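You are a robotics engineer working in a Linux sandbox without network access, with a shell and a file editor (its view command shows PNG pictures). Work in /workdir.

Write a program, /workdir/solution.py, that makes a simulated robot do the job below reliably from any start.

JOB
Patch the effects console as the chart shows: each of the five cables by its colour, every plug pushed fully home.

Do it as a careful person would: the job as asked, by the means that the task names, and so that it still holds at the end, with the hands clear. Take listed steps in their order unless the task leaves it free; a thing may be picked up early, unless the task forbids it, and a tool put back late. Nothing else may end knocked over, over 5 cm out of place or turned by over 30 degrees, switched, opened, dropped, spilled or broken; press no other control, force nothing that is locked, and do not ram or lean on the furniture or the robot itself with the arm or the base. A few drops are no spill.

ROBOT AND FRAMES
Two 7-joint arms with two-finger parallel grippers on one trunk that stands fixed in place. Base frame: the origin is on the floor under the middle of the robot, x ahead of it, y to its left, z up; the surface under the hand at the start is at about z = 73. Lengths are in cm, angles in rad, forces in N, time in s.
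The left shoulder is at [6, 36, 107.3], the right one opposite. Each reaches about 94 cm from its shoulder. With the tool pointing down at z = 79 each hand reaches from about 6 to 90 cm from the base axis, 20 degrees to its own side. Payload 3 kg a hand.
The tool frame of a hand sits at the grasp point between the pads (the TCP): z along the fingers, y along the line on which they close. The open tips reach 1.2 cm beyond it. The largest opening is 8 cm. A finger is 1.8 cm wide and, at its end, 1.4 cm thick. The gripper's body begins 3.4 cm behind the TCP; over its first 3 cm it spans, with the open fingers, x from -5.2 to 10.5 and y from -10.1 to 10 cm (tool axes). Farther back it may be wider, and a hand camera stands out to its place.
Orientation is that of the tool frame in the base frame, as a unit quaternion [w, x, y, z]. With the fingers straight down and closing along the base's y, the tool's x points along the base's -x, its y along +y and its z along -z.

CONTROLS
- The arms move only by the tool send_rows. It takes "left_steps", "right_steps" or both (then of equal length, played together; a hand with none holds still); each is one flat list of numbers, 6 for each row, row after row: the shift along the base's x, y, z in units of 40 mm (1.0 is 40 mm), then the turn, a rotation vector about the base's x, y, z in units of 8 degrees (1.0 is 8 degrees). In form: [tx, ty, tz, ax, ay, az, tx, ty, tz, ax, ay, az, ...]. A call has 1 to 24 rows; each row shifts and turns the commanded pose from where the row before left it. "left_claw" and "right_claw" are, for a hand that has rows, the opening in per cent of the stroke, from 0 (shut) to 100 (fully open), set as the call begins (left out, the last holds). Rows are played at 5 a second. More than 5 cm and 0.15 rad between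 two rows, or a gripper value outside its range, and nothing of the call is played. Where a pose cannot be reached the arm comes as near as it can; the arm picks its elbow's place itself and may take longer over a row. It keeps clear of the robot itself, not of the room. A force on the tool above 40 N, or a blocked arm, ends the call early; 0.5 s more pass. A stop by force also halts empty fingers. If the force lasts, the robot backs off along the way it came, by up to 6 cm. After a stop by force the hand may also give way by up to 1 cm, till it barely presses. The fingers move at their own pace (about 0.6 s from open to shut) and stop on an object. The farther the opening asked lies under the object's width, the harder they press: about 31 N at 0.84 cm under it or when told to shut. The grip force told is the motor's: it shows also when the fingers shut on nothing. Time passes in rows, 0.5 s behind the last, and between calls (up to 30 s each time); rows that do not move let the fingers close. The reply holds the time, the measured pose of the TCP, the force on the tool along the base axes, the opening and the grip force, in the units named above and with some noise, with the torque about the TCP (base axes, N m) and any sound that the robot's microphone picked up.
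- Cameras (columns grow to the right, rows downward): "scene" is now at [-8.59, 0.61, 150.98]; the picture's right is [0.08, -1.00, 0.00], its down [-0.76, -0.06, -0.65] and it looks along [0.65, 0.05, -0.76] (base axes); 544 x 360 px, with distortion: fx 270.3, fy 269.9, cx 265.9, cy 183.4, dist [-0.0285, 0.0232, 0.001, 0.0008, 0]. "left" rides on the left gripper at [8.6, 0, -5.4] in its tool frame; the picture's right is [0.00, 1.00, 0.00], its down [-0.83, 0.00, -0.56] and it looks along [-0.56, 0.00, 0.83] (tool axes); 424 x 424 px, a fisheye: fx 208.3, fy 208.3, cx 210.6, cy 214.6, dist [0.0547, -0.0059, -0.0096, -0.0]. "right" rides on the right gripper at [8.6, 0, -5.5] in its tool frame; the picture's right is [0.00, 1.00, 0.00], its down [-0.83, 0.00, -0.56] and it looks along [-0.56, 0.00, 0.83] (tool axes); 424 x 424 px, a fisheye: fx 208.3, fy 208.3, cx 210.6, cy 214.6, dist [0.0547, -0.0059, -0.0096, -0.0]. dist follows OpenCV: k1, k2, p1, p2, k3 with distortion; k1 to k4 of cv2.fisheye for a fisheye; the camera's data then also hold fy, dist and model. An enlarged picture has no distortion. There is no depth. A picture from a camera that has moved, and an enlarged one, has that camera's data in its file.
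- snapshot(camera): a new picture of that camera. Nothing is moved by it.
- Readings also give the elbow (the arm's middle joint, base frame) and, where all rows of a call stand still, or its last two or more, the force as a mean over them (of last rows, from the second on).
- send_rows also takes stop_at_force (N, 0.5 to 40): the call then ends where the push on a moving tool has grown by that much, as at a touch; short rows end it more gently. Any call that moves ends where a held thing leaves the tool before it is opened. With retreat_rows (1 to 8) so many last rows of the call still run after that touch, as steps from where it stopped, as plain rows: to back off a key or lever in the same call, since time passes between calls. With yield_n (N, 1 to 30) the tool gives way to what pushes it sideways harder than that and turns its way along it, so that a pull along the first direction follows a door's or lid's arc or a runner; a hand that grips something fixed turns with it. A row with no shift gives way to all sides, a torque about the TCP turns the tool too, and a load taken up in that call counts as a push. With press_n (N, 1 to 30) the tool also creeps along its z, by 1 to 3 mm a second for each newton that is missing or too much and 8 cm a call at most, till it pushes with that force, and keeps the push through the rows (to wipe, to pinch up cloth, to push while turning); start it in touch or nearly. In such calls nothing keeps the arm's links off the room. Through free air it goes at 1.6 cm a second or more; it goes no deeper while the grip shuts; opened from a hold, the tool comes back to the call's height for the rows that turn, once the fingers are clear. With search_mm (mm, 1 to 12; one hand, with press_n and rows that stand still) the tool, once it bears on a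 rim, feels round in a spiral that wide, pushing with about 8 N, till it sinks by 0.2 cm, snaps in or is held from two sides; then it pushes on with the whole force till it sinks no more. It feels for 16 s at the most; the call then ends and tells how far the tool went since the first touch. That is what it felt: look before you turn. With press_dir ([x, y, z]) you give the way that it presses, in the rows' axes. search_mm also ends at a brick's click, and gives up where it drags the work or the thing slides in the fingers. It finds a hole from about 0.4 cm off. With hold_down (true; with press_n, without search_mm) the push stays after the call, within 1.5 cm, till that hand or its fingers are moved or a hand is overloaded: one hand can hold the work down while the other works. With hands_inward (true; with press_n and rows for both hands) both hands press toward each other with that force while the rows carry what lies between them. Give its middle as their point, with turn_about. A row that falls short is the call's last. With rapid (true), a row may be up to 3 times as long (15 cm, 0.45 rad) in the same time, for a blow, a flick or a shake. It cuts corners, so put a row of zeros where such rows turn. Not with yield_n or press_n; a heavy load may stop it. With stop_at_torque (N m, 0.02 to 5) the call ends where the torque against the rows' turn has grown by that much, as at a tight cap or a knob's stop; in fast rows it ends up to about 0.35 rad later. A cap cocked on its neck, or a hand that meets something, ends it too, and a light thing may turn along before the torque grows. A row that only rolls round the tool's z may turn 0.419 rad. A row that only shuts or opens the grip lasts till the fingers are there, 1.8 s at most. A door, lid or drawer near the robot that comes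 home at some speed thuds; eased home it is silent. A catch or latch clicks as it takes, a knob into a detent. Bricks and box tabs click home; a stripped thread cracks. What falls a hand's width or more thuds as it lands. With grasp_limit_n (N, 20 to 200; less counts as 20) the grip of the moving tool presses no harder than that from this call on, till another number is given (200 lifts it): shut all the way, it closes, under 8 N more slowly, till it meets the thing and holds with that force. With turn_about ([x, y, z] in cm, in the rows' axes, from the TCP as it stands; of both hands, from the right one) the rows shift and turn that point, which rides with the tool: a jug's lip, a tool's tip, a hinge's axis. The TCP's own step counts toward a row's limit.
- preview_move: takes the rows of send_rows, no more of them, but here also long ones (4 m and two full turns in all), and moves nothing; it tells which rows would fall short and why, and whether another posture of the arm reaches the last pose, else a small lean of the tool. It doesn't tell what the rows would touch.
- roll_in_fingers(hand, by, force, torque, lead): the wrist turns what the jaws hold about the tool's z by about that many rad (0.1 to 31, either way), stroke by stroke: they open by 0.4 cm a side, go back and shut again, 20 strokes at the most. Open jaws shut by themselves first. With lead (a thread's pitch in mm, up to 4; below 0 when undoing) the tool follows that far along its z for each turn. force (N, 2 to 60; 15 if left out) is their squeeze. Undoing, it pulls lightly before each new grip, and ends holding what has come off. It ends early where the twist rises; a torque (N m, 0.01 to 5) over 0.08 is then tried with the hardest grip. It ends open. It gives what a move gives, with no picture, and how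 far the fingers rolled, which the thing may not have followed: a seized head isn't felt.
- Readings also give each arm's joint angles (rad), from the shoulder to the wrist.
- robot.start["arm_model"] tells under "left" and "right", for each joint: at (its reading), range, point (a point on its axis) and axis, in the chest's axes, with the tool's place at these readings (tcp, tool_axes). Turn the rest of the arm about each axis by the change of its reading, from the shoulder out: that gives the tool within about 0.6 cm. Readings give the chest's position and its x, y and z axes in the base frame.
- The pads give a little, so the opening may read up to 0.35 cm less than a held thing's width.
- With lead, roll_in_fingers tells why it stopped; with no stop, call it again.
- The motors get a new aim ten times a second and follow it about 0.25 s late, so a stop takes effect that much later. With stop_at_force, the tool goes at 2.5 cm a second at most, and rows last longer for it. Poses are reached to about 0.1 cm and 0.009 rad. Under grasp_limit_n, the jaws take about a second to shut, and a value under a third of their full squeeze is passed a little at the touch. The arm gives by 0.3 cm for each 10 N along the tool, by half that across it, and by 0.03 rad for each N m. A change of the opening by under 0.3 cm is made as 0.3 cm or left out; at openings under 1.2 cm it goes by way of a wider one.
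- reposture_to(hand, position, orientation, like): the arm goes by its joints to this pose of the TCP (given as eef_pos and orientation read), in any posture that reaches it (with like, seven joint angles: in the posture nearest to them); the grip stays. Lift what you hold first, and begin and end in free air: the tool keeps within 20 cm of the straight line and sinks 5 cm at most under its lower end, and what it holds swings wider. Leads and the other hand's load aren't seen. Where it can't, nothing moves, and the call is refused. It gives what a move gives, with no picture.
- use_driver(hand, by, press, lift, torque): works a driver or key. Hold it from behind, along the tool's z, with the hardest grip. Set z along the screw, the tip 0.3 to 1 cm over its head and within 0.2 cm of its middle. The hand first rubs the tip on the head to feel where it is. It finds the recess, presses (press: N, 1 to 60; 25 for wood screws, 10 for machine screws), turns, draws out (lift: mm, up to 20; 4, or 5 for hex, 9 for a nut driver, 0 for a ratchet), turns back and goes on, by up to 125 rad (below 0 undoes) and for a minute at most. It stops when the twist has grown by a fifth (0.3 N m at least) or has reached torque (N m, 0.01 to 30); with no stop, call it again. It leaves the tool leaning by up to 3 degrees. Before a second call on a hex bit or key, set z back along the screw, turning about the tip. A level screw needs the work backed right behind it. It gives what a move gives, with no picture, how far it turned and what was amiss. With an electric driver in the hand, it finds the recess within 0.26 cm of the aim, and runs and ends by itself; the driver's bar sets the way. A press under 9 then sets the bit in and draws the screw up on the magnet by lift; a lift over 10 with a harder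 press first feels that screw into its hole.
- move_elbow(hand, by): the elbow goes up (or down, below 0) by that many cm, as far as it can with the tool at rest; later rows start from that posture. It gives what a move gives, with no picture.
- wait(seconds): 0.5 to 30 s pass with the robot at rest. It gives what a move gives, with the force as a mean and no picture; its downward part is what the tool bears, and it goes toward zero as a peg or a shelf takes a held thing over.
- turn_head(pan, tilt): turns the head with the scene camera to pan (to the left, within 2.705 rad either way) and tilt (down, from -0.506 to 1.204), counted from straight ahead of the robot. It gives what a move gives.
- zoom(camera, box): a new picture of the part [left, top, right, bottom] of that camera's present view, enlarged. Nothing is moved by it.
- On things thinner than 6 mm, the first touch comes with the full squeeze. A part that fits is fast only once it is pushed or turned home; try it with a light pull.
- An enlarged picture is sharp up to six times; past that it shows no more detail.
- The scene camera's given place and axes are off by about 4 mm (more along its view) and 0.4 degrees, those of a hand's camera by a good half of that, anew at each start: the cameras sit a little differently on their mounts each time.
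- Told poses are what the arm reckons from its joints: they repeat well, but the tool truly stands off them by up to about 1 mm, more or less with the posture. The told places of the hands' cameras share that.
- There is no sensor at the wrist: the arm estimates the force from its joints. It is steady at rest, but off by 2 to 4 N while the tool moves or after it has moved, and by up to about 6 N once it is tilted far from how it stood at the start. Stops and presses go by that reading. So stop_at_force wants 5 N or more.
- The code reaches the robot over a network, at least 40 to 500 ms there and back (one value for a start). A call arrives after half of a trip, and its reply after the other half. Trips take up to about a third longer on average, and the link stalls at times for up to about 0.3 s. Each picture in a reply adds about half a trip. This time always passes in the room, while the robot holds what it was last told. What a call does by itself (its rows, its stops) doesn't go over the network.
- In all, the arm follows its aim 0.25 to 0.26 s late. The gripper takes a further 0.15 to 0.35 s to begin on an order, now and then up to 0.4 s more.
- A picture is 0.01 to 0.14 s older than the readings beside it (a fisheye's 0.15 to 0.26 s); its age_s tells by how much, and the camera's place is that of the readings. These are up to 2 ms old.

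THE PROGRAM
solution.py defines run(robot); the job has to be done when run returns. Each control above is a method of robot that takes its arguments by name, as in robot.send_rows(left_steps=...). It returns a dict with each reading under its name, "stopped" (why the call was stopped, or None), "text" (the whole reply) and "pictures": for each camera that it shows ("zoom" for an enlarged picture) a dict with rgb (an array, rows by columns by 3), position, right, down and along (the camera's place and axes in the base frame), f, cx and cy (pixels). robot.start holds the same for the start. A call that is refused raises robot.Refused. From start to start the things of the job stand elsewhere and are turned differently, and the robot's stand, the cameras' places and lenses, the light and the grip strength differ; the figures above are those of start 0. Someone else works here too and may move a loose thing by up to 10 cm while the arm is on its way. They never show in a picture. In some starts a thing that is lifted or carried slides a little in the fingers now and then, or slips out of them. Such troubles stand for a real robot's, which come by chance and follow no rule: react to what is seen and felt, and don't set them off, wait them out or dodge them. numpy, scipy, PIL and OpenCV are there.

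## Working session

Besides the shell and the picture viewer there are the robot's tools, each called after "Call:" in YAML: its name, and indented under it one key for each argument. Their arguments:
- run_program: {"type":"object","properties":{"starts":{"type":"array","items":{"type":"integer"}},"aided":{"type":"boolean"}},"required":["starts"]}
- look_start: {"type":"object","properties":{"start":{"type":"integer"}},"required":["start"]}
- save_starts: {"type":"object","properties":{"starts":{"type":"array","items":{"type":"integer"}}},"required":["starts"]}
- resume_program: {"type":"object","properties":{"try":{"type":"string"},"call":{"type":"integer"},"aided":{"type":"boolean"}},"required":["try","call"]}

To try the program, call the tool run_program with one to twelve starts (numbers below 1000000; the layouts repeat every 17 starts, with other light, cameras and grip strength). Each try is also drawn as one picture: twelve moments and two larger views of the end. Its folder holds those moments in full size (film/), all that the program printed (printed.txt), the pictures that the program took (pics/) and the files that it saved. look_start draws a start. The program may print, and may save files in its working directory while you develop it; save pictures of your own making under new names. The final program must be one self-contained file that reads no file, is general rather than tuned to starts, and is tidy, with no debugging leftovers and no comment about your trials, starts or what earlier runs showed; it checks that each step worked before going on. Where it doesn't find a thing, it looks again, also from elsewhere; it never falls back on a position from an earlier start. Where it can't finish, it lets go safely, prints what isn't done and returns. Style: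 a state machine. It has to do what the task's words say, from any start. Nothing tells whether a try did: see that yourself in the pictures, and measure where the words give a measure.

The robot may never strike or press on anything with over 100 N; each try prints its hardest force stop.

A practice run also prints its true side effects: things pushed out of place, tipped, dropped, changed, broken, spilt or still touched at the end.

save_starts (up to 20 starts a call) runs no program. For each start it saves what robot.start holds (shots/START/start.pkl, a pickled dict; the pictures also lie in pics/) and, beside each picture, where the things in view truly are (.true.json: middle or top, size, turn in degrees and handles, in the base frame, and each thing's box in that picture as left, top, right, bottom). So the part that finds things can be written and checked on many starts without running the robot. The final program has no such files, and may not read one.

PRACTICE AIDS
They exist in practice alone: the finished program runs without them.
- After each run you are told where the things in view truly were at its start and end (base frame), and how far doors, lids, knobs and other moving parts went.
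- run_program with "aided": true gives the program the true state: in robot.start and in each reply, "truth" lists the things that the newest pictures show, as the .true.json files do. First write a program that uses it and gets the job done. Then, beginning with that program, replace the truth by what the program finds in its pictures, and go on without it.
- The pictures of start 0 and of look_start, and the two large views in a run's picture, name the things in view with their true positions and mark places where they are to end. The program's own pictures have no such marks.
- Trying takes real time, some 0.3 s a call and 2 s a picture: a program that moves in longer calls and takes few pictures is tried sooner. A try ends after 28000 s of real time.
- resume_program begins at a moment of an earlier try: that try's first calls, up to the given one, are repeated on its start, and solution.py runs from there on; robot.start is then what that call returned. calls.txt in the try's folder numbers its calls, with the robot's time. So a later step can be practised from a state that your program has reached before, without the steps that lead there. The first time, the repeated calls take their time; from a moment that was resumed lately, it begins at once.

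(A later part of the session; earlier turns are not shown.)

Call:
run_program:
  starts: [650310,65647,566366,240222,42802,96778,484158,466921]

```text
start 650310: the program ran to its end; ended at 1313 s after 695 calls; force stops 0; side effects: none; picture: runs/051_start650310/film.png
truly, at the start (base frame, cm): red patch cable middle [43.7, 7.4, 73.3]; red patch plug middle [56.2, 9.8, 73.7], turned -93.0 degrees; red patch plug middle [55.9, 3.8, 73.7], turned -93.0 degrees; white patch cable middle [45.8, 18.8, 73.3]; white patch plug middle [58.4, 20.7, 73.7], turned -95.0 degrees; white patch plug middle [57.9, 14.8, 73.7], turned -95.0 degrees; green patch cable middle [40.9, -15.5, 73.3]; green patch plug middle [53.5, -13.4, 73.7], turned -94.0 degrees; green patch plug middle [53.0, -19.4, 73.7], turned -94.0 degrees; purple patch cable middle [47.5, -0.4, 73.3]; purple patch plug middle [60.4, -2.5, 73.7], turned -128.0 degrees; purple patch plug middle [56.7, -7.3, 73.7], turned -127.0 degrees; orange patch cable middle [41.9, -29.1, 73.3]; orange patch plug middle [54.6, -28.9, 73.7], turned -102.0 degrees; orange patch plug middle [53.3, -34.7, 73.7], turned -102.0 degrees; effects console middle [75.1, -2.6, 76.7], turned -85.0 degrees
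truly, at the end (base frame, cm): red patch cable middle [55.3, 11.9, 75.5]; red patch plug middle [66.9, 18.8, 77.0], turned -85.0 degrees; red patch plug middle [67.9, 6.8, 77.0], turned -86.0 degrees; white patch cable middle [55.5, 7.9, 75.7]; white patch plug middle [67.1, 14.8, 77.0], turned -85.0 degrees; white patch plug middle [68.1, 2.8, 77.0], turned -86.0 degrees; green patch cable middle [56.8, -8.0, 75.7]; green patch plug middle [68.5, -1.2, 77.0], turned -85.0 degrees; green patch plug middle [69.4, -13.1, 77.0], turned -86.0 degrees; purple patch cable middle [57.7, -14.1, 75.4]; purple patch plug middle [68.7, -5.1, 77.0], turned -85.0 degrees; purple patch plug middle [69.7, -17.1, 77.0], turned -86.0 degrees; orange patch cable middle [57.5, -15.9, 75.8]; orange patch plug middle [69.1, -9.1, 77.0], turned -85.0 degrees; orange patch plug middle [70.1, -21.1, 77.0], turned -86.0 degrees
GRASP: stopped in row 4 (right hand): the held thing left the tool; the commanded pose is now the measured one
GRASP: stopped in row 4 (right hand): the held thing left the tool; the commanded pose is now the measured one
GRASP: stopped in row 3 (left hand): the held thing left the tool; the commanded pose is now the measured one
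All five cables are patched.

start 65647: the program ran to its end; ended at 1299 s after 646 calls; force stops 0; side effects: none; picture: runs/051_start65647/film.png
truly, at the start (base frame, cm): red patch cable middle [52.5, 14.7, 73.3]; red patch plug middle [64.4, 19.3, 73.7], turned -82.0 degrees; red patch plug middle [65.2, 13.3, 73.7], turned -82.0 degrees; white patch cable middle [48.4, 36.1, 73.3]; white patch plug middle [60.6, 32.5, 73.7], turned -120.0 degrees; white patch plug middle [57.6, 27.3, 73.7], turned -120.0 degrees; green patch cable middle [52.7, -9.3, 73.3]; green patch plug middle [64.9, -5.7, 73.7], turned -87.0 degrees; green patch plug middle [65.2, -11.7, 73.7], turned -87.0 degrees; purple patch cable middle [47.6, 0.1, 73.3]; purple patch plug middle [58.0, 7.5, 73.7], turned -68.0 degrees; purple patch plug middle [60.2, 1.9, 73.7], turned -68.0 degrees; orange patch cable middle [55.7, -22.0, 73.3]; orange patch plug middle [68.4, -22.9, 73.7], turned -108.0 degrees; orange patch plug middle [66.6, -28.6, 73.7], turned -107.0 degrees; effects console middle [77.6, 7.5, 76.7], turned -88.0 degrees
truly, at the end (base frame, cm): red patch cable middle [58.3, 22.9, 75.5]; red patch plug middle [70.2, 29.2, 77.0], turned -88.0 degrees; red patch plug middle [70.6, 17.3, 77.0], turned -88.0 degrees; white patch cable middle [58.5, 18.7, 75.6]; white patch plug middle [70.4, 25.2, 77.0], turned -88.0 degrees; white patch plug middle [70.9, 13.3, 77.0], turned -88.0 degrees; green patch cable middle [59.2, 2.8, 75.6]; green patch plug middle [71.1, 9.3, 77.0], turned -88.0 degrees; green patch plug middle [71.5, -2.7, 77.0], turned -88.0 degrees; purple patch cable middle [59.3, -1.2, 75.4]; purple patch plug middle [71.2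, 5.3, 77.0], turned -88.0 degrees; purple patch plug middle [71.7, -6.7, 77.0], turned -88.0 degrees; orange patch cable middle [59.4, -5.2, 75.7]; orange patch plug middle [71.3, 1.3, 77.0], turned -88.0 degrees; orange patch plug middle [71.8, -10.7, 77.0], turned -88.0 degrees
All five cables are patched.

start 566366: the program ran to its end; ended at 1120 s after 629 calls; force stops 0; side effects: none; picture: runs/051_start566366/film.png
truly, at the start (base frame, cm): red patch cable middle [41.0, 12.9, 73.3]; red patch plug middle [53.7, 13.7, 73.7], turned -100.0 degrees; red patch plug middle [52.7, 7.8, 73.7], turned -100.0 degrees; white patch cable middle [54.6, 37.6, 73.3]; white patch plug middle [66.9, 34.4, 73.7], turned -118.0 degrees; white patch plug middle [64.1, 29.1, 73.7], turned -118.0 degrees; green patch cable middle [41.6, -15.1, 73.3]; green patch plug middle [54.0, -11.9, 73.7], turned -89.0 degrees; green patch plug middle [54.0, -17.9, 73.7], turned -89.0 degrees; purple patch cable middle [42.0, 0.2, 73.3]; purple patch plug middle [54.4, 3.1, 73.7], turned -90.0 degrees; purple patch plug middle [54.3, -2.9, 73.7], turned -90.0 degrees; orange patch cable middle [58.6, -38.2, 73.3]; orange patch plug middle [69.0, -30.8, 73.7], turned -68.0 degrees; orange patch plug middle [71.2, -36.4, 73.7], turned -68.0 degrees; effects console middle [76.4, 2.3, 76.7], turned -89.0 degrees
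truly, at the end (base frame, cm): red patch cable middle [57.4, 17.9, 75.5]; red patch plug middle [69.4, 24.2, 77.0], turned -88.0 degrees; red patch plug middle [69.6, 12.2, 77.0], turned -89.0 degrees; white patch cable middle [57.4, 13.8, 75.7]; white patch plug middle [69.4, 20.2, 77.0], turned -88.0 degrees; white patch plug middle [69.8, 8.2, 77.0], turned -89.0 degrees; green patch cable middle [57.9, -2.1, 75.5]; green patch plug middle [69.9, 4.2, 77.0], turned -88.0 degrees; green patch plug middle [70.1, -7.8, 77.0], turned -89.0 degrees; purple patch cable middle [58.0, -6.1, 75.3]; purple patch plug middle [70.0, 0.2, 77.0], turned -88.0 degrees; purple patch plug middle [70.2, -11.8, 77.0], turned -89.0 degrees; orange patch cable middle [58.0, -10.0, 75.6]; orange patch plug middle [70.0, -3.8, 77.0], turned -88.0 degrees; orange patch plug middle [70.4, -15.8, 77.0], turned -89.0 degrees
GRASP: stopped in row 4 (right hand): the held thing left the tool; the commanded pose is now the measured one
LAY_DOWN: stopped in row 5 (right hand): the held thing left the tool; the commanded pose is now the measured one
All five cables are patched.

start 240222: the program ran to its end; ended at 1151 s after 635 calls; force stops 0; side effects: none; picture: runs/051_start240222/film.png
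truly, at the start (base frame, cm): red patch cable middle [40.7, 20.6, 73.3]; red patch plug middle [52.8, 24.6, 73.7], turned -85.0 degrees; red patch plug middle [53.3, 18.6, 73.7], turned -85.0 degrees; white patch cable middle [43.1, 39.1, 73.3]; white patch plug middle [55.8, 37.7, 73.7], turned -110.0 degrees; white patch plug middle [53.7, 32.1, 73.7], turned -110.0 degrees; green patch cable middle [43.6, -7.6, 73.3]; green patch plug middle [54.5, -1.0, 73.7], turned -72.0 degrees; green patch plug middle [56.3, -6.7, 73.7], turned -72.0 degrees; purple patch cable middle [46.0, 12.7, 73.3]; purple patch plug middle [58.9, 11.4, 73.7], turned -120.0 degrees; purple patch plug middle [56.0, 6.2, 73.7], turned -119.0 degrees; orange patch cable middle [46.8, -22.5, 73.3]; orange patch plug middle [58.4, -17.1, 73.7], turned -79.0 degrees; orange patch plug middle [59.5, -23.0, 73.7], turned -79.0 degrees; effects console middle [72.1, 14.0, 76.7], turned -88.0 degrees
truly, at the end (base frame, cm): red patch cable middle [52.9, 29.3, 75.5]; red patch plug middle [64.7, 35.7, 77.0], turned -88.0 degrees; red patch plug middle [65.3, 23.8, 77.0], turned -88.0 degrees; white patch cable middle [53.0, 25.3, 75.7]; white patch plug middle [64.9, 31.7, 77.0], turned -88.0 degrees; white patch plug middle [65.3, 19.8, 77.0], turned -88.0 degrees; green patch cable middle [53.6, 9.4, 75.7]; green patch plug middle [65.5, 15.7, 77.0], turned -88.0 degrees; green patch plug middle [65.9, 3.8, 77.0], turned -88.0 degrees; purple patch cable middle [54.0, 3.9, 75.4]; purple patch plug middle [65.7, 11.7, 77.0], turned -88.0 degrees; purple patch plug middle [66.0, -0.2, 77.0], turned -88.0 degrees; orange patch cable middle [53.8, 1.4, 75.8]; orange patch plug middle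 [65.8, 7.8, 77.0], turned -88.0 degrees; orange patch plug middle [66.2, -4.2, 77.0], turned -88.0 degrees
All five cables are patched.

start 42802: the program ran to its end; ended at 1295 s after 661 calls; force stops 0; side effects: none; picture: runs/051_start42802/film.png
truly, at the start (base frame, cm): red patch cable middle [50.3, 20.8, 73.6]; red patch plug middle [63.1, 18.9, 73.7], turned -113.0 degrees; red patch plug middle [60.5, 13.3, 73.7], turned -110.0 degrees; white patch cable middle [51.4, 25.4, 73.3]; white patch plug middle [62.5, 31.6, 73.7], turned -75.0 degrees; white patch plug middle [64.1, 25.8, 73.7], turned -75.0 degrees; green patch cable middle [50.4, -15.2, 73.3]; green patch plug middle [60.1, -7.2, 73.7], turned -65.0 degrees; green patch plug middle [62.9, -12.4, 73.7], turned -64.0 degrees; purple patch cable middle [51.2, -3.3, 73.3]; purple patch plug middle [59.4, 6.4, 73.7], turned -54.0 degrees; purple patch plug middle [63.0, 1.5, 73.7], turned -54.0 degrees; orange patch cable middle [51.8, -18.2, 73.7]; orange patch plug middle [65.4, -19.1, 73.7], turned -104.0 degrees; orange patch plug middle [61.7, -24.8, 73.7], turned -105.0 degrees; effects console middle [76.8, 3.8, 76.7], turned -93.0 degrees
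truly, at the end (base frame, cm): red patch cable middle [59.0, 20.7, 75.4]; red patch plug middle [71.3, 26.1, 77.0], turned -92.0 degrees; red patch plug middle [70.8, 14.1, 77.0], turned -93.0 degrees; white patch cable middle [58.6, 16.6, 75.7]; white patch plug middle [71.0, 22.1, 77.0], turned -92.0 degrees; white patch plug middle [70.5, 10.1, 77.0], turned -93.0 degrees; green patch cable middle [58.0, 0.7, 75.5]; green patch plug middle [70.4, 6.1, 77.0], turned -92.0 degrees; green patch plug middle [69.9, -5.9, 77.0], turned -93.0 degrees; purple patch cable middle [57.9, -3.4, 75.3]; purple patch plug middle [70.2, 2.1, 77.0], turned -92.0 degrees; purple patch plug middle [69.7, -9.9, 77.0], turned -93.0 degrees; orange patch cable middle [57.6, -7.3, 75.6]; orange patch plug middle [70.0, -1.9, 77.0], turned -92.0 degrees; orange patch plug middle [69.4, -13.9, 77.0], turned -93.0 degrees
All five cables are patched.

start 96778: the program ran to its end; ended at 1336 s after 733 calls; force stops 0; side effects: none; picture: runs/051_start96778/film.png
truly, at the start (base frame, cm): red patch cable middle [52.6, 7.2, 73.5]; red patch plug middle [64.0, 13.0, 73.7], turned -77.0 degrees; red patch plug middle [65.3, 7.1, 73.7], turned -76.0 degrees; white patch cable middle [51.9, 27.3, 73.3]; white patch plug middle [64.5, 26.0, 73.7], turned -110.0 degrees; white patch plug middle [62.5, 20.4, 73.7], turned -109.0 degrees; green patch cable middle [44.7, -12.6, 73.4]; green patch plug middle [56.9, -8.0, 73.7], turned -83.0 degrees; green patch plug middle [57.0, -14.4, 73.7], turned -81.0 degrees; purple patch cable middle [49.2, -0.6, 73.4]; purple patch plug middle [61.3, 2.1, 73.7], turned -93.0 degrees; purple patch plug middle [61.9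, -4.0, 73.7], turned -92.0 degrees; orange patch cable middle [49.5, -21.5, 73.6]; orange patch plug middle [61.8, -24.6, 73.7], turned -118.0 degrees; orange patch plug middle [59.0, -30.0, 73.7], turned -118.0 degrees; effects console middle [78.8, -1.9, 76.7], turned -86.0 degrees
truly, at the end (base frame, cm): red patch cable middle [59.1, 12.8, 75.4]; red patch plug middle [70.8, 19.6, 77.0], turned -86.0 degrees; red patch plug middle [71.6, 7.7, 77.0], turned -86.0 degrees; white patch cable middle [59.3, 8.8, 75.7]; white patch plug middle [71.1, 15.6, 77.0], turned -86.0 degrees; white patch plug middle [71.8, 3.7, 77.0], turned -86.0 degrees; green patch cable middle [60.4, -7.0, 75.6]; green patch plug middle [72.1, -0.3, 77.0], turned -86.0 degrees; green patch plug middle [72.9, -12.3, 77.0], turned -86.0 degrees; purple patch cable middle [60.8, -11.1, 75.3]; purple patch plug middle [72.5, -4.3, 77.0], turned -86.0 degrees; purple patch plug middle [73.2, -16.3, 77.0], turned -86.0 degrees; orange patch cable middle [61.0, -15.0, 75.6]; orange patch plug middle [72.6, -8.3, 77.0], turned -86.0 degrees; orange patch plug middle [73.5, -20.3, 77.0], turned -86.0 degrees
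All five cables are patched.

start 484158: the program ran to its end; ended at 1297 s after 639 calls; force stops 1, the hardest at 40 N; side effects: none; picture: runs/051_start484158/film.png
truly, at the start (base frame, cm): red patch cable middle [55.1, 24.0, 73.3]; red patch plug middle [67.8, 22.7, 73.7], turned -109.0 degrees; red patch plug middle [65.8, 17.1, 73.7], turned -109.0 degrees; white patch cable middle [57.4, 39.7, 73.3]; white patch plug middle [70.2, 38.9, 73.7], turned -107.0 degrees; white patch plug middle [68.4, 33.1, 73.7], turned -107.0 degrees; green patch cable middle [55.6, 1.9, 73.3]; green patch plug middle [68.4, 2.3, 73.7], turned -101.0 degrees; green patch plug middle [67.1, -3.6, 73.7], turned -102.0 degrees; purple patch cable middle [56.7, 9.8, 73.5]; purple patch plug middle [68.8, 12.6, 73.7], turned -91.0 degrees; purple patch plug middle [69.2, 8.4, 73.7], turned -83.0 degrees; orange patch cable middle [63.8, -29.1, 73.3]; orange patch plug middle [73.9, -21.3, 73.7], turned -66.0 degrees; orange patch plug middle [76.3, -26.8, 73.7], turned -66.0 degrees
truly, at the end (base frame, cm): red patch cable middle [63.8, 27.4, 75.5]; red patch plug middle [75.8, 33.7, 77.0], turned -88.0 degrees; red patch plug middle [76.2, 21.7, 77.0], turned -88.0 degrees; white patch cable middle [64.0, 23.2, 75.7]; white patch plug middle [75.8, 29.7, 77.0], turned -88.0 degrees; white patch plug middle [76.4, 17.7, 77.0], turned -88.0 degrees; green patch cable middle [64.6, 7.3, 75.5]; green patch plug middle [76.5, 13.7, 77.0], turned -88.0 degrees; green patch plug middle [76.9, 1.7, 77.0], turned -88.0 degrees; purple patch cable middle [64.7, 3.3, 75.3]; purple patch plug middle [76.6, 9.7, 77.0], turned -88.0 degrees; purple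 patch plug middle [77.0, -2.3, 77.0], turned -88.0 degrees; orange patch cable middle [64.9, -0.7, 75.7]; orange patch plug middle [76.8, 5.7, 77.0], turned -88.0 degrees; orange patch plug middle [77.2, -6.3, 77.0], turned -88.0 degrees
All five cables are patched.

start 466921: the program ran to its end; ended at 1288 s after 703 calls; force stops 1, the hardest at 40 N; side effects: none; picture: runs/051_start466921/film.png
truly, at the start (base frame, cm): red patch cable middle [44.8, 8.2, 73.3]; red patch plug middle [57.5, 9.6, 73.7], turned -98.0 degrees; red patch plug middle [56.7, 3.7, 73.7], turned -97.0 degrees; white patch cable middle [57.7, 23.2, 73.3]; white patch plug middle [69.0, 29.2, 73.7], turned -76.0 degrees; white patch plug middle [70.5, 23.4, 73.7], turned -76.0 degrees; green patch cable middle [42.5, -22.2, 73.3]; green patch plug middle [53.5, -15.7, 73.7], turned -73.0 degrees; green patch plug middle [55.2, -21.5, 73.7], turned -73.0 degrees; purple patch cable middle [45.4, -1.4, 73.3]; purple patch plug middle [58.1, -2.0, 73.7], turned -106.0 degrees; purple patch plug middle [56.4, -7.8, 73.7], turned -106.0 degrees; orange patch cable middle [45.3, -34.4, 73.3]; orange patch plug middle [57.9, -32.3, 73.7], turned -94.0 degrees; orange patch plug middle [57.5, -38.2, 73.7], turned -94.0 degrees; effects console middle [70.6, -6.7, 76.7], turned -88.0 degrees
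truly, at the end (base frame, cm): red patch cable middle [51.4, 8.7, 75.5]; red patch plug middle [63.2, 15.0, 77.0], turned -88.0 degrees; red patch plug middle [63.8, 3.1, 77.0], turned -88.0 degrees; white patch cable middle [51.5, 4.6, 75.7]; white patch plug middle [63.4, 11.0, 77.0], turned -88.0 degrees; white patch plug middle [63.9, -0.9, 77.0], turned -88.0 degrees; green patch cable middle [52.1, -11.3, 75.5]; green patch plug middle [64.0, -4.9, 77.0], turned -88.0 degrees; green patch plug middle [64.4, -16.9, 77.0], turned -88.0 degrees; purple patch cable middle [52.3, -15.4, 75.3]; purple patch plug middle [64.2, -9.0, 77.0], turned -88.0 degrees; purple patch plug middle [64.5, -20.9, 77.0], turned -88.0 degrees; orange patch cable middle [52.4, -19.4, 75.6]; orange patch plug middle [64.4, -12.9, 77.0], turned -88.0 degrees; orange patch plug middle [64.7, -24.9, 77.0], turned -88.0 degrees
GRASP: stopped in row 3 (right hand): the held thing left the tool; the commanded pose is now the measured one
All five cables are patched.
```

```bash
cd /workdir && md5sum solution.py && cat dev/ends.py && python dev/ends.py 051 && ls runs/051_start484158 && cat runs/051_start484158/printed.txt
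```

```text
cf9278ccee631fad29f2802af1b51154  solution.py
"""ends.py RUNPREFIX: the last close picture of the console in each try."""
import sys,glob,cv2,numpy as np
ims=[]
for d in sorted(glob.glob(f'/workdir/runs/{sys.argv[1]}_*')):
    F=sorted(glob.glob(d+'/pics/*.png'),key=lambda f:int(f.split('/')[-1].split('_')[0]))
    i=cv2.imread(F[-3]); s=640/i.shape[1]; i=cv2.resize(i,None,fx=s,fy=s,interpolation=cv2.INTER_AREA)
    o=np.zeros((250,640,3),np.uint8); i=i[-250:]; o[:len(i)]=i
    cv2.putText(o,d.split('start')[-1],(3,16),0,0.55,(0,255,255),2); ims.append(o)
ims+=[np.zeros_like(ims[0])]*(len(ims)%2)
cv2.imwrite('/tmp/m.png',np.vstack([np.hstack(ims[k:k+2]) for k in range(0,len(ims),2)]))
calls.txt
film
film.png
pics
printed.txt
solution.py
All five cables are patched.
```

View /tmp/m.png

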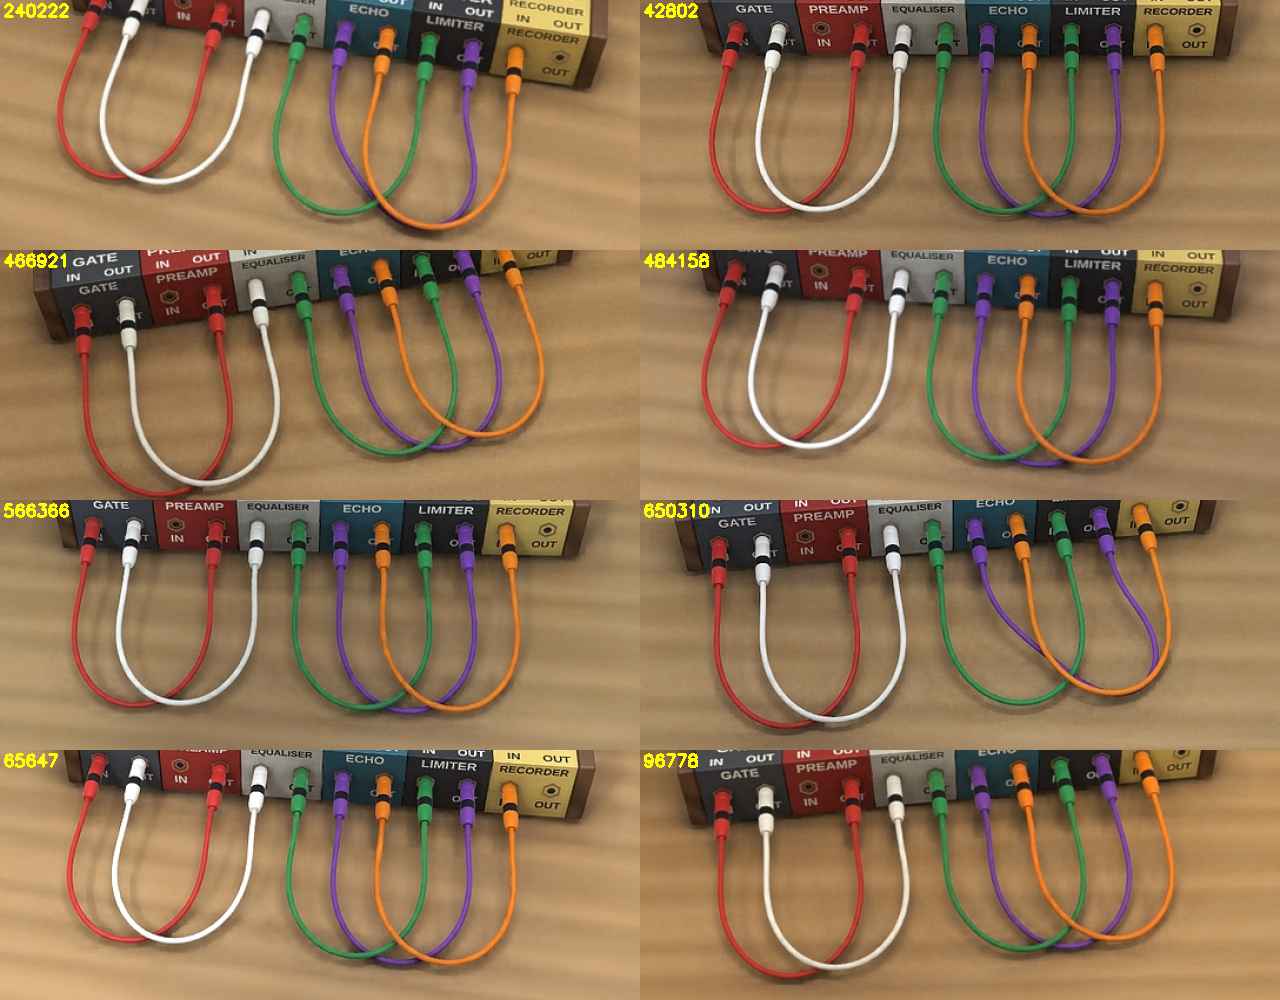

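```bash
cd /workdir && sed -n 1,60p solution.py && grep -n -i "chart" solution.py | head -40; for r in 484158 466921; do echo == $r; head -3 runs/051_start$r/calls.txt | cut -c1-250; grep -n -i -E "force|stopp" runs/051_start$r/calls.txt | grep -v stop_at_force | head -5 | cut -c1-300; done; cat runs/050_*/printed.txt | sort | uniq -c; cat runs/051_*/printed.txt | sort | uniq -c
```

```text
"""Patch the effects console as its chart shows.

The head camera finds the console, reads the chart and surveys the cables. Cables that lie
where the next one is to hang are moved aside, so that none ends up under another. A plug is
then taken from the table, aimed at its socket with the hand camera and pushed home while the
other hand holds the console down. The table is surveyed anew after every move.

Lengths are in cm, angles in rad, forces in N. Places near the console are given as
(u, d): u along its face to the robot's right, d in front of its face.
"""
import contextlib
import itertools
from collections import Counter
from dataclasses import dataclass, replace
from enum import Enum, auto

import cv2
import numpy as np
from scipy import ndimage, optimize
from scipy.spatial.transform import Rotation

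UP = np.array([0.0, 0.0, 1.0])
DEGREE = np.pi / 180
TABLE = 73.0

# The console: six modules side by side with two sockets each.
MODULE_RGB = np.array([(72, 78, 92), (175, 45, 42), (185, 185, 180),
                       (40, 115, 135), (42, 42, 48), (215, 185, 85)], np.float32)
SOCKET_U = np.arange(12) * 4.0 - 22.0
SOCKET_Z = TABLE + 4.0
CONSOLE_HALF_WIDTH = 25.6
CONSOLE_DEPTH = 10.4
CONSOLE_TOP = TABLE + 7.4
WALL_D = -13.5
CHART_D = -6.0          # the chart leans on the wall and its foot overhangs the console

# A plug, measured along its axis from its middle.
PLUG_RADIUS = 0.68
PLUG_REAR = -4.2
PLUG_BAND = (-2.215, -1.185)
PLUG_COLLAR = 1.24
PLUG_RINGS = (2.77, 3.28)
PLUG_TIP = 4.05
PIN_LENGTH = 2.5
BAND_MIDDLE = sum(PLUG_BAND) / 2
CABLE_LENGTH = 37

# How each colour differs from the table's wood, as logarithms: red over green, blue over
# green, brightness. Such ratios do not depend on the light or on a camera's colour cast.
TINTS = {"red": (0.9, 0.2, -0.4), "white": (-0.2, 0.27, 0.55), "green": (-1.0, -0.21, -0.34),
         "purple": (0.28, 1.02, -0.16), "orange": (0.37, -0.74, -0.15)}
CHART_HUES = {"red": 0, "orange": 30, "green": 132, "purple": 272}


# ---------------------------------------------------------------------------------- geometry

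def unit(heading):
    """The level direction(s) with the given heading(s)."""
    heading = np.asarray(heading, float)
    return np.stack([np.cos(heading), np.sin(heading), np.zeros_like(heading)], -1)
1:"""Patch the effects console as its chart shows.
3:The head camera finds the console, reads the chart and surveys the cables. Cables that lie
35:CHART_D = -6.0          # the chart leans on the wall and its foot overhangs the console
52:CHART_HUES = {"red": 0, "orange": 30, "green": 132, "purple": 272}
214:# ------------------------------------------------------------------ seeing console and chart
377:def read_chart(camera, console):
378:    """For each colour the two sockets that its arc joins in the chart's drawing, or None."""
410:              for colour, own in CHART_HUES.items()}
413:    chart = {}
418:        chart[colour] = tuple(sorted(int(index) for index in order[:2]))
419:    return chart if len(set(sum(chart.values(), ()))) == 2 * len(chart) else None
1060:    def __init__(self, view, chart, seats):
1061:        self.view, self.console, self.chart, self.seats = view, view.console, chart, seats
1063:                             for colour, pair in chart.items()}
1083:        seated = [SOCKET_U[index] for index in self.chart[colour] if index in self.seats]
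1091:        """Whether a hand there keeps off the console, its plugs, the chart and the wall."""
1095:        hits = d < np.where(np.abs(u) < CONSOLE_HALF_WIDTH + 2, CHART_D, WALL_D) + 1.5
1157:        for side, socket in zip((-1, 1), self.chart[colour]):
1256:        for index in set(self.chart[plug.colour]) & set(self.seats):
1300:    READ_CHART = auto()
1332:        self.console = self.room = self.looks = self.chart = self.table = None
1398:                return State.READ_CHART if self.chart is None else State.SURVEY
1401:    def read_chart(self):
1405:            self.chart = read_chart(camera, self.console)
1406:            if self.chart is not None:
1450:        return Table(view, self.chart, self.seats)
1789:            return State.FIND_CONSOLE if self.chart is None else State.SURVEY
1804:        if self.chart is None:
1805:            print("Not done: the console or its chart was not found, so nothing is patched.")
1806:        for colour, sockets in (self.chart or {}).items():
== 484158
1 2.4 s send_rows
2 3.6 s reposture_to
3 6.8 s send_rows
== 466921
1 3.4 s send_rows
2 4.8 s reposture_to
3 7.6 s send_rows
      9 All five cables are patched.
      2 GRASP: stopped in row 4 (right hand): the held thing left the tool; the commanded pose is now the measured one
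      8 All five cables are patched.
      1 GRASP: stopped in row 3 (left hand): the held thing left the tool; the commanded pose is now the measured one
      1 GRASP: stopped in row 3 (right hand): the held thing left the tool; the commanded pose is now the measured one
      3 GRASP: stopped in row 4 (right hand): the held thing left the tool; the commanded pose is now the measured one
      1 LAY_DOWN: stopped in row 5 (right hand): the held thing left the tool; the commanded pose is now the measured one
```

View /workdir/runs/051_start484158/film.png

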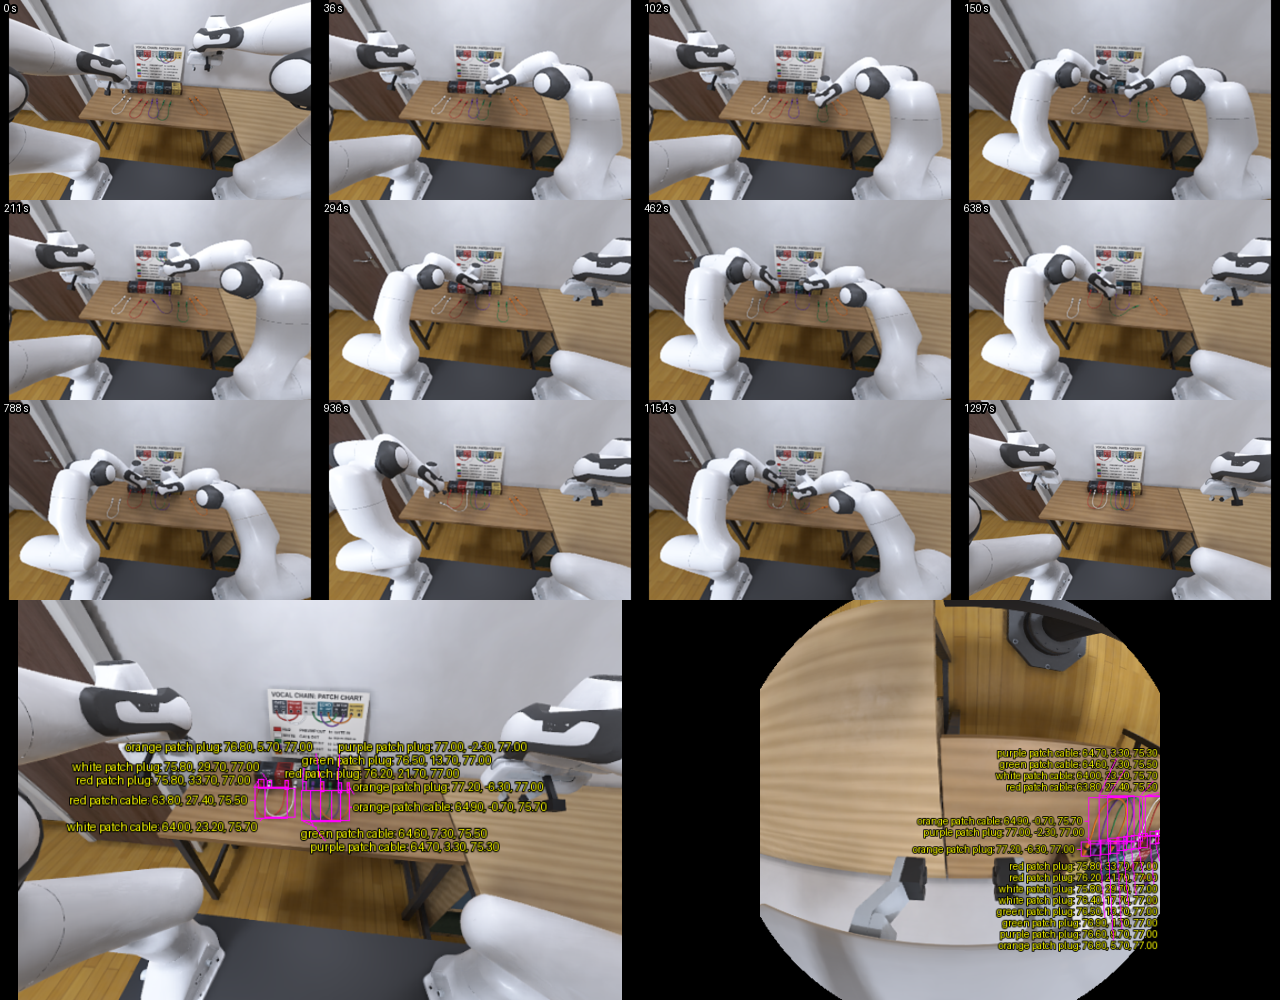

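```bash
cd /workdir && ls runs/051_start484158/pics | grep png | head -14; python - <<'E'
import numpy as np
D={
650310:((75.1,-2.6,-85),[(66.9,18.8),(67.9,6.8),(67.1,14.8),(68.1,2.8),(68.5,-1.2),(69.4,-13.1),(68.7,-5.1),(69.7,-17.1),(69.1,-9.1),(70.1,-21.1)]),
65647:((77.6,7.5,-88),[(70.2,29.2),(70.6,17.3),(70.4,25.2),(70.9,13.3),(71.1,9.3),(71.5,-2.7),(71.2,5.3),(71.7,-6.7),(71.3,1.3),(71.8,-10.7)]),
566366:((76.4,2.3,-89),[(69.4,24.2),(69.6,12.2),(69.4,20.2),(69.8,8.2),(69.9,4.2),(70.1,-7.8),(70.0,0.2),(70.2,-11.8),(70.0,-3.8),(70.4,-15.8)]),
240222:((72.1,14.0,-88),[(64.7,35.7),(65.3,23.8),(64.9,31.7),(65.3,19.8),(65.5,15.7),(65.9,3.8),(65.7,11.7),(66.0,-0.2),(65.8,7.8),(66.2,-4.2)]),
42802:((76.8,3.8,-93),[(71.3,26.1),(70.8,14.1),(71.0,22.1),(70.5,10.1),(70.4,6.1),(69.9,-5.9),(70.2,2.1),(69.7,-9.9),(70.0,-1.9),(69.4,-13.9)]),
96778:((78.8,-1.9,-86),[(70.8,19.6),(71.6,7.7),(71.1,15.6),(71.8,3.7),(72.1,-0.3),(72.9,-12.3),(72.5,-4.3),(73.2,-16.3),(72.6,-8.3),(73.5,-20.3)]),
484158:(None,[(75.8,33.7),(76.2,21.7),(75.8,29.7),(76.4,17.7),(76.5,13.7),(76.9,1.7),(76.6,9.7),(77.0,-2.3),(76.8,5.7),(77.2,-6.3)]),
466921:((70.6,-6.7,-88),[(63.2,15.0),(63.8,3.1),(63.4,11.0),(63.9,-0.9),(64.0,-4.9),(64.4,-16.9),(64.2,-9.0),(64.5,-20.9),(64.4,-12.9),(64.7,-24.9)]),
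}
for s,(c,P) in D.items():
    P=np.array(P); k=np.polyfit(P[:,1],P[:,0],1); res=P[:,0]-np.polyval(k,P[:,1])
    out=f'{s}: off the row max {abs(res).max():.2f} cm'
    if c:
        r=np.array([-k[0],-1.0]); r/=np.linalg.norm(r); n=np.array([r[1],-r[0]])
        q=P-c[:2]; out+=f' depth {np.round((q@n).min(),2)}..{np.round((q@n).max(),2)} sockets {np.round((q@r+22)/4,1)}'
    print(out)
E
python - <<'E'
import glob,cv2,numpy as np
F=sorted(glob.glob('/workdir/runs/051_start484158/pics/*zoom*.png'),key=lambda f:int(f.split('/')[-1].split('_')[0]))[:4]
print(F)
ims=[cv2.resize(cv2.imread(f),(640,int(640*cv2.imread(f).shape[0]/cv2.imread(f).shape[1]))) for f in F]
h=max(i.shape[0] for i in ims); ims=[np.vstack([i,np.zeros((h-i.shape[0],640,3),np.uint8)]) for i in ims]
cv2.imwrite('/tmp/chart.png',np.vstack([np.hstack(ims[:2]),np.hstack(ims[2:4])]))
E
md5sum solution.py runs/05[01]_*/solution.py | cut -d' ' -f1 | sort | uniq -c; grep -n -E "open\(|np\.load|imread|imwrite|pickle|truth" solution.py
```

```text
000_left.png
000_right.png
000_scene.png
006_scene.png
007_zoom.png
008_zoom.png
011_left.png
015_right.png
018_zoom.png
019_zoom.png
020_zoom.png
023_right.png
038_zoom.png
039_zoom.png
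650310: off the row max 0.08 cm depth 6.43..6.59 sockets [ 0.  3.  1.  4.  5.  8.  6.  9.  7. 10.]
65647: off the row max 0.10 cm depth 6.42..6.6 sockets [ 0.  3.  1.  4.  5.  8.  6.  9.  7. 10.]
566366: off the row max 0.06 cm depth 6.44..6.56 sockets [-0.  3.  1.  4.  5.  8.  6.  9.  7. 10.]
240222: off the row max 0.10 cm depth 6.44..6.61 sockets [ 0.  3.  1.  4.  5.  8.  6.  9.  7. 10.]
42802: off the row max 0.09 cm depth 6.45..6.61 sockets [-0.  3.  1.  4.  5.  8.  6.  9.  7. 10.]
96778: off the row max 0.10 cm depth 6.45..6.61 sockets [ 0.  3.  1.  4.  5.  8.  6.  9.  7. 10.]
484158: off the row max 0.10 cm
466921: off the row max 0.11 cm depth 6.42..6.61 sockets [ 0.  3.  1.  4.  5.  8.  6.  9.  7. 10.]
['/workdir/runs/051_start484158/pics/007_zoom.png', '/workdir/runs/051_start484158/pics/008_zoom.png', '/workdir/runs/051_start484158/pics/018_zoom.png', '/workdir/runs/051_start484158/pics/019_zoom.png']
     18 cf9278ccee631fad29f2802af1b51154
```

View /tmp/chart.png

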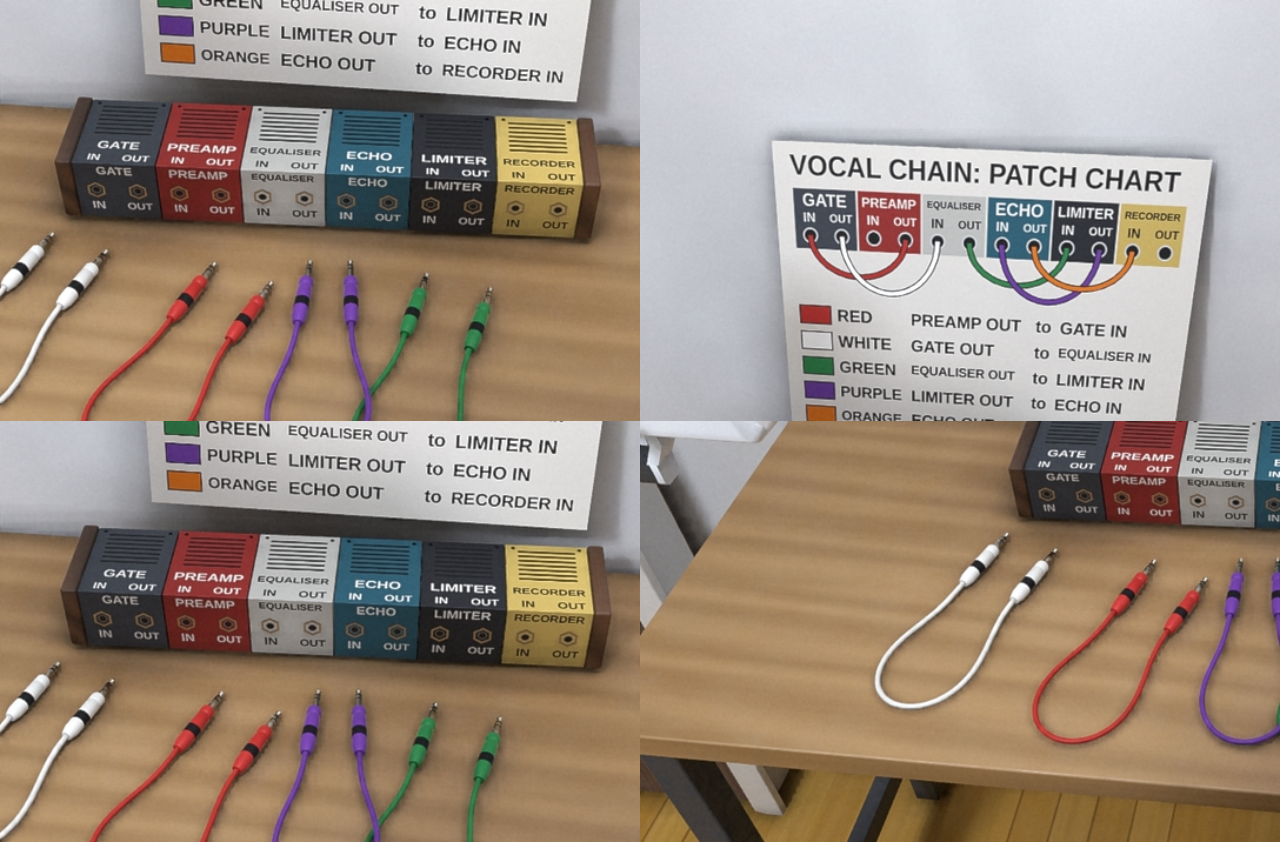

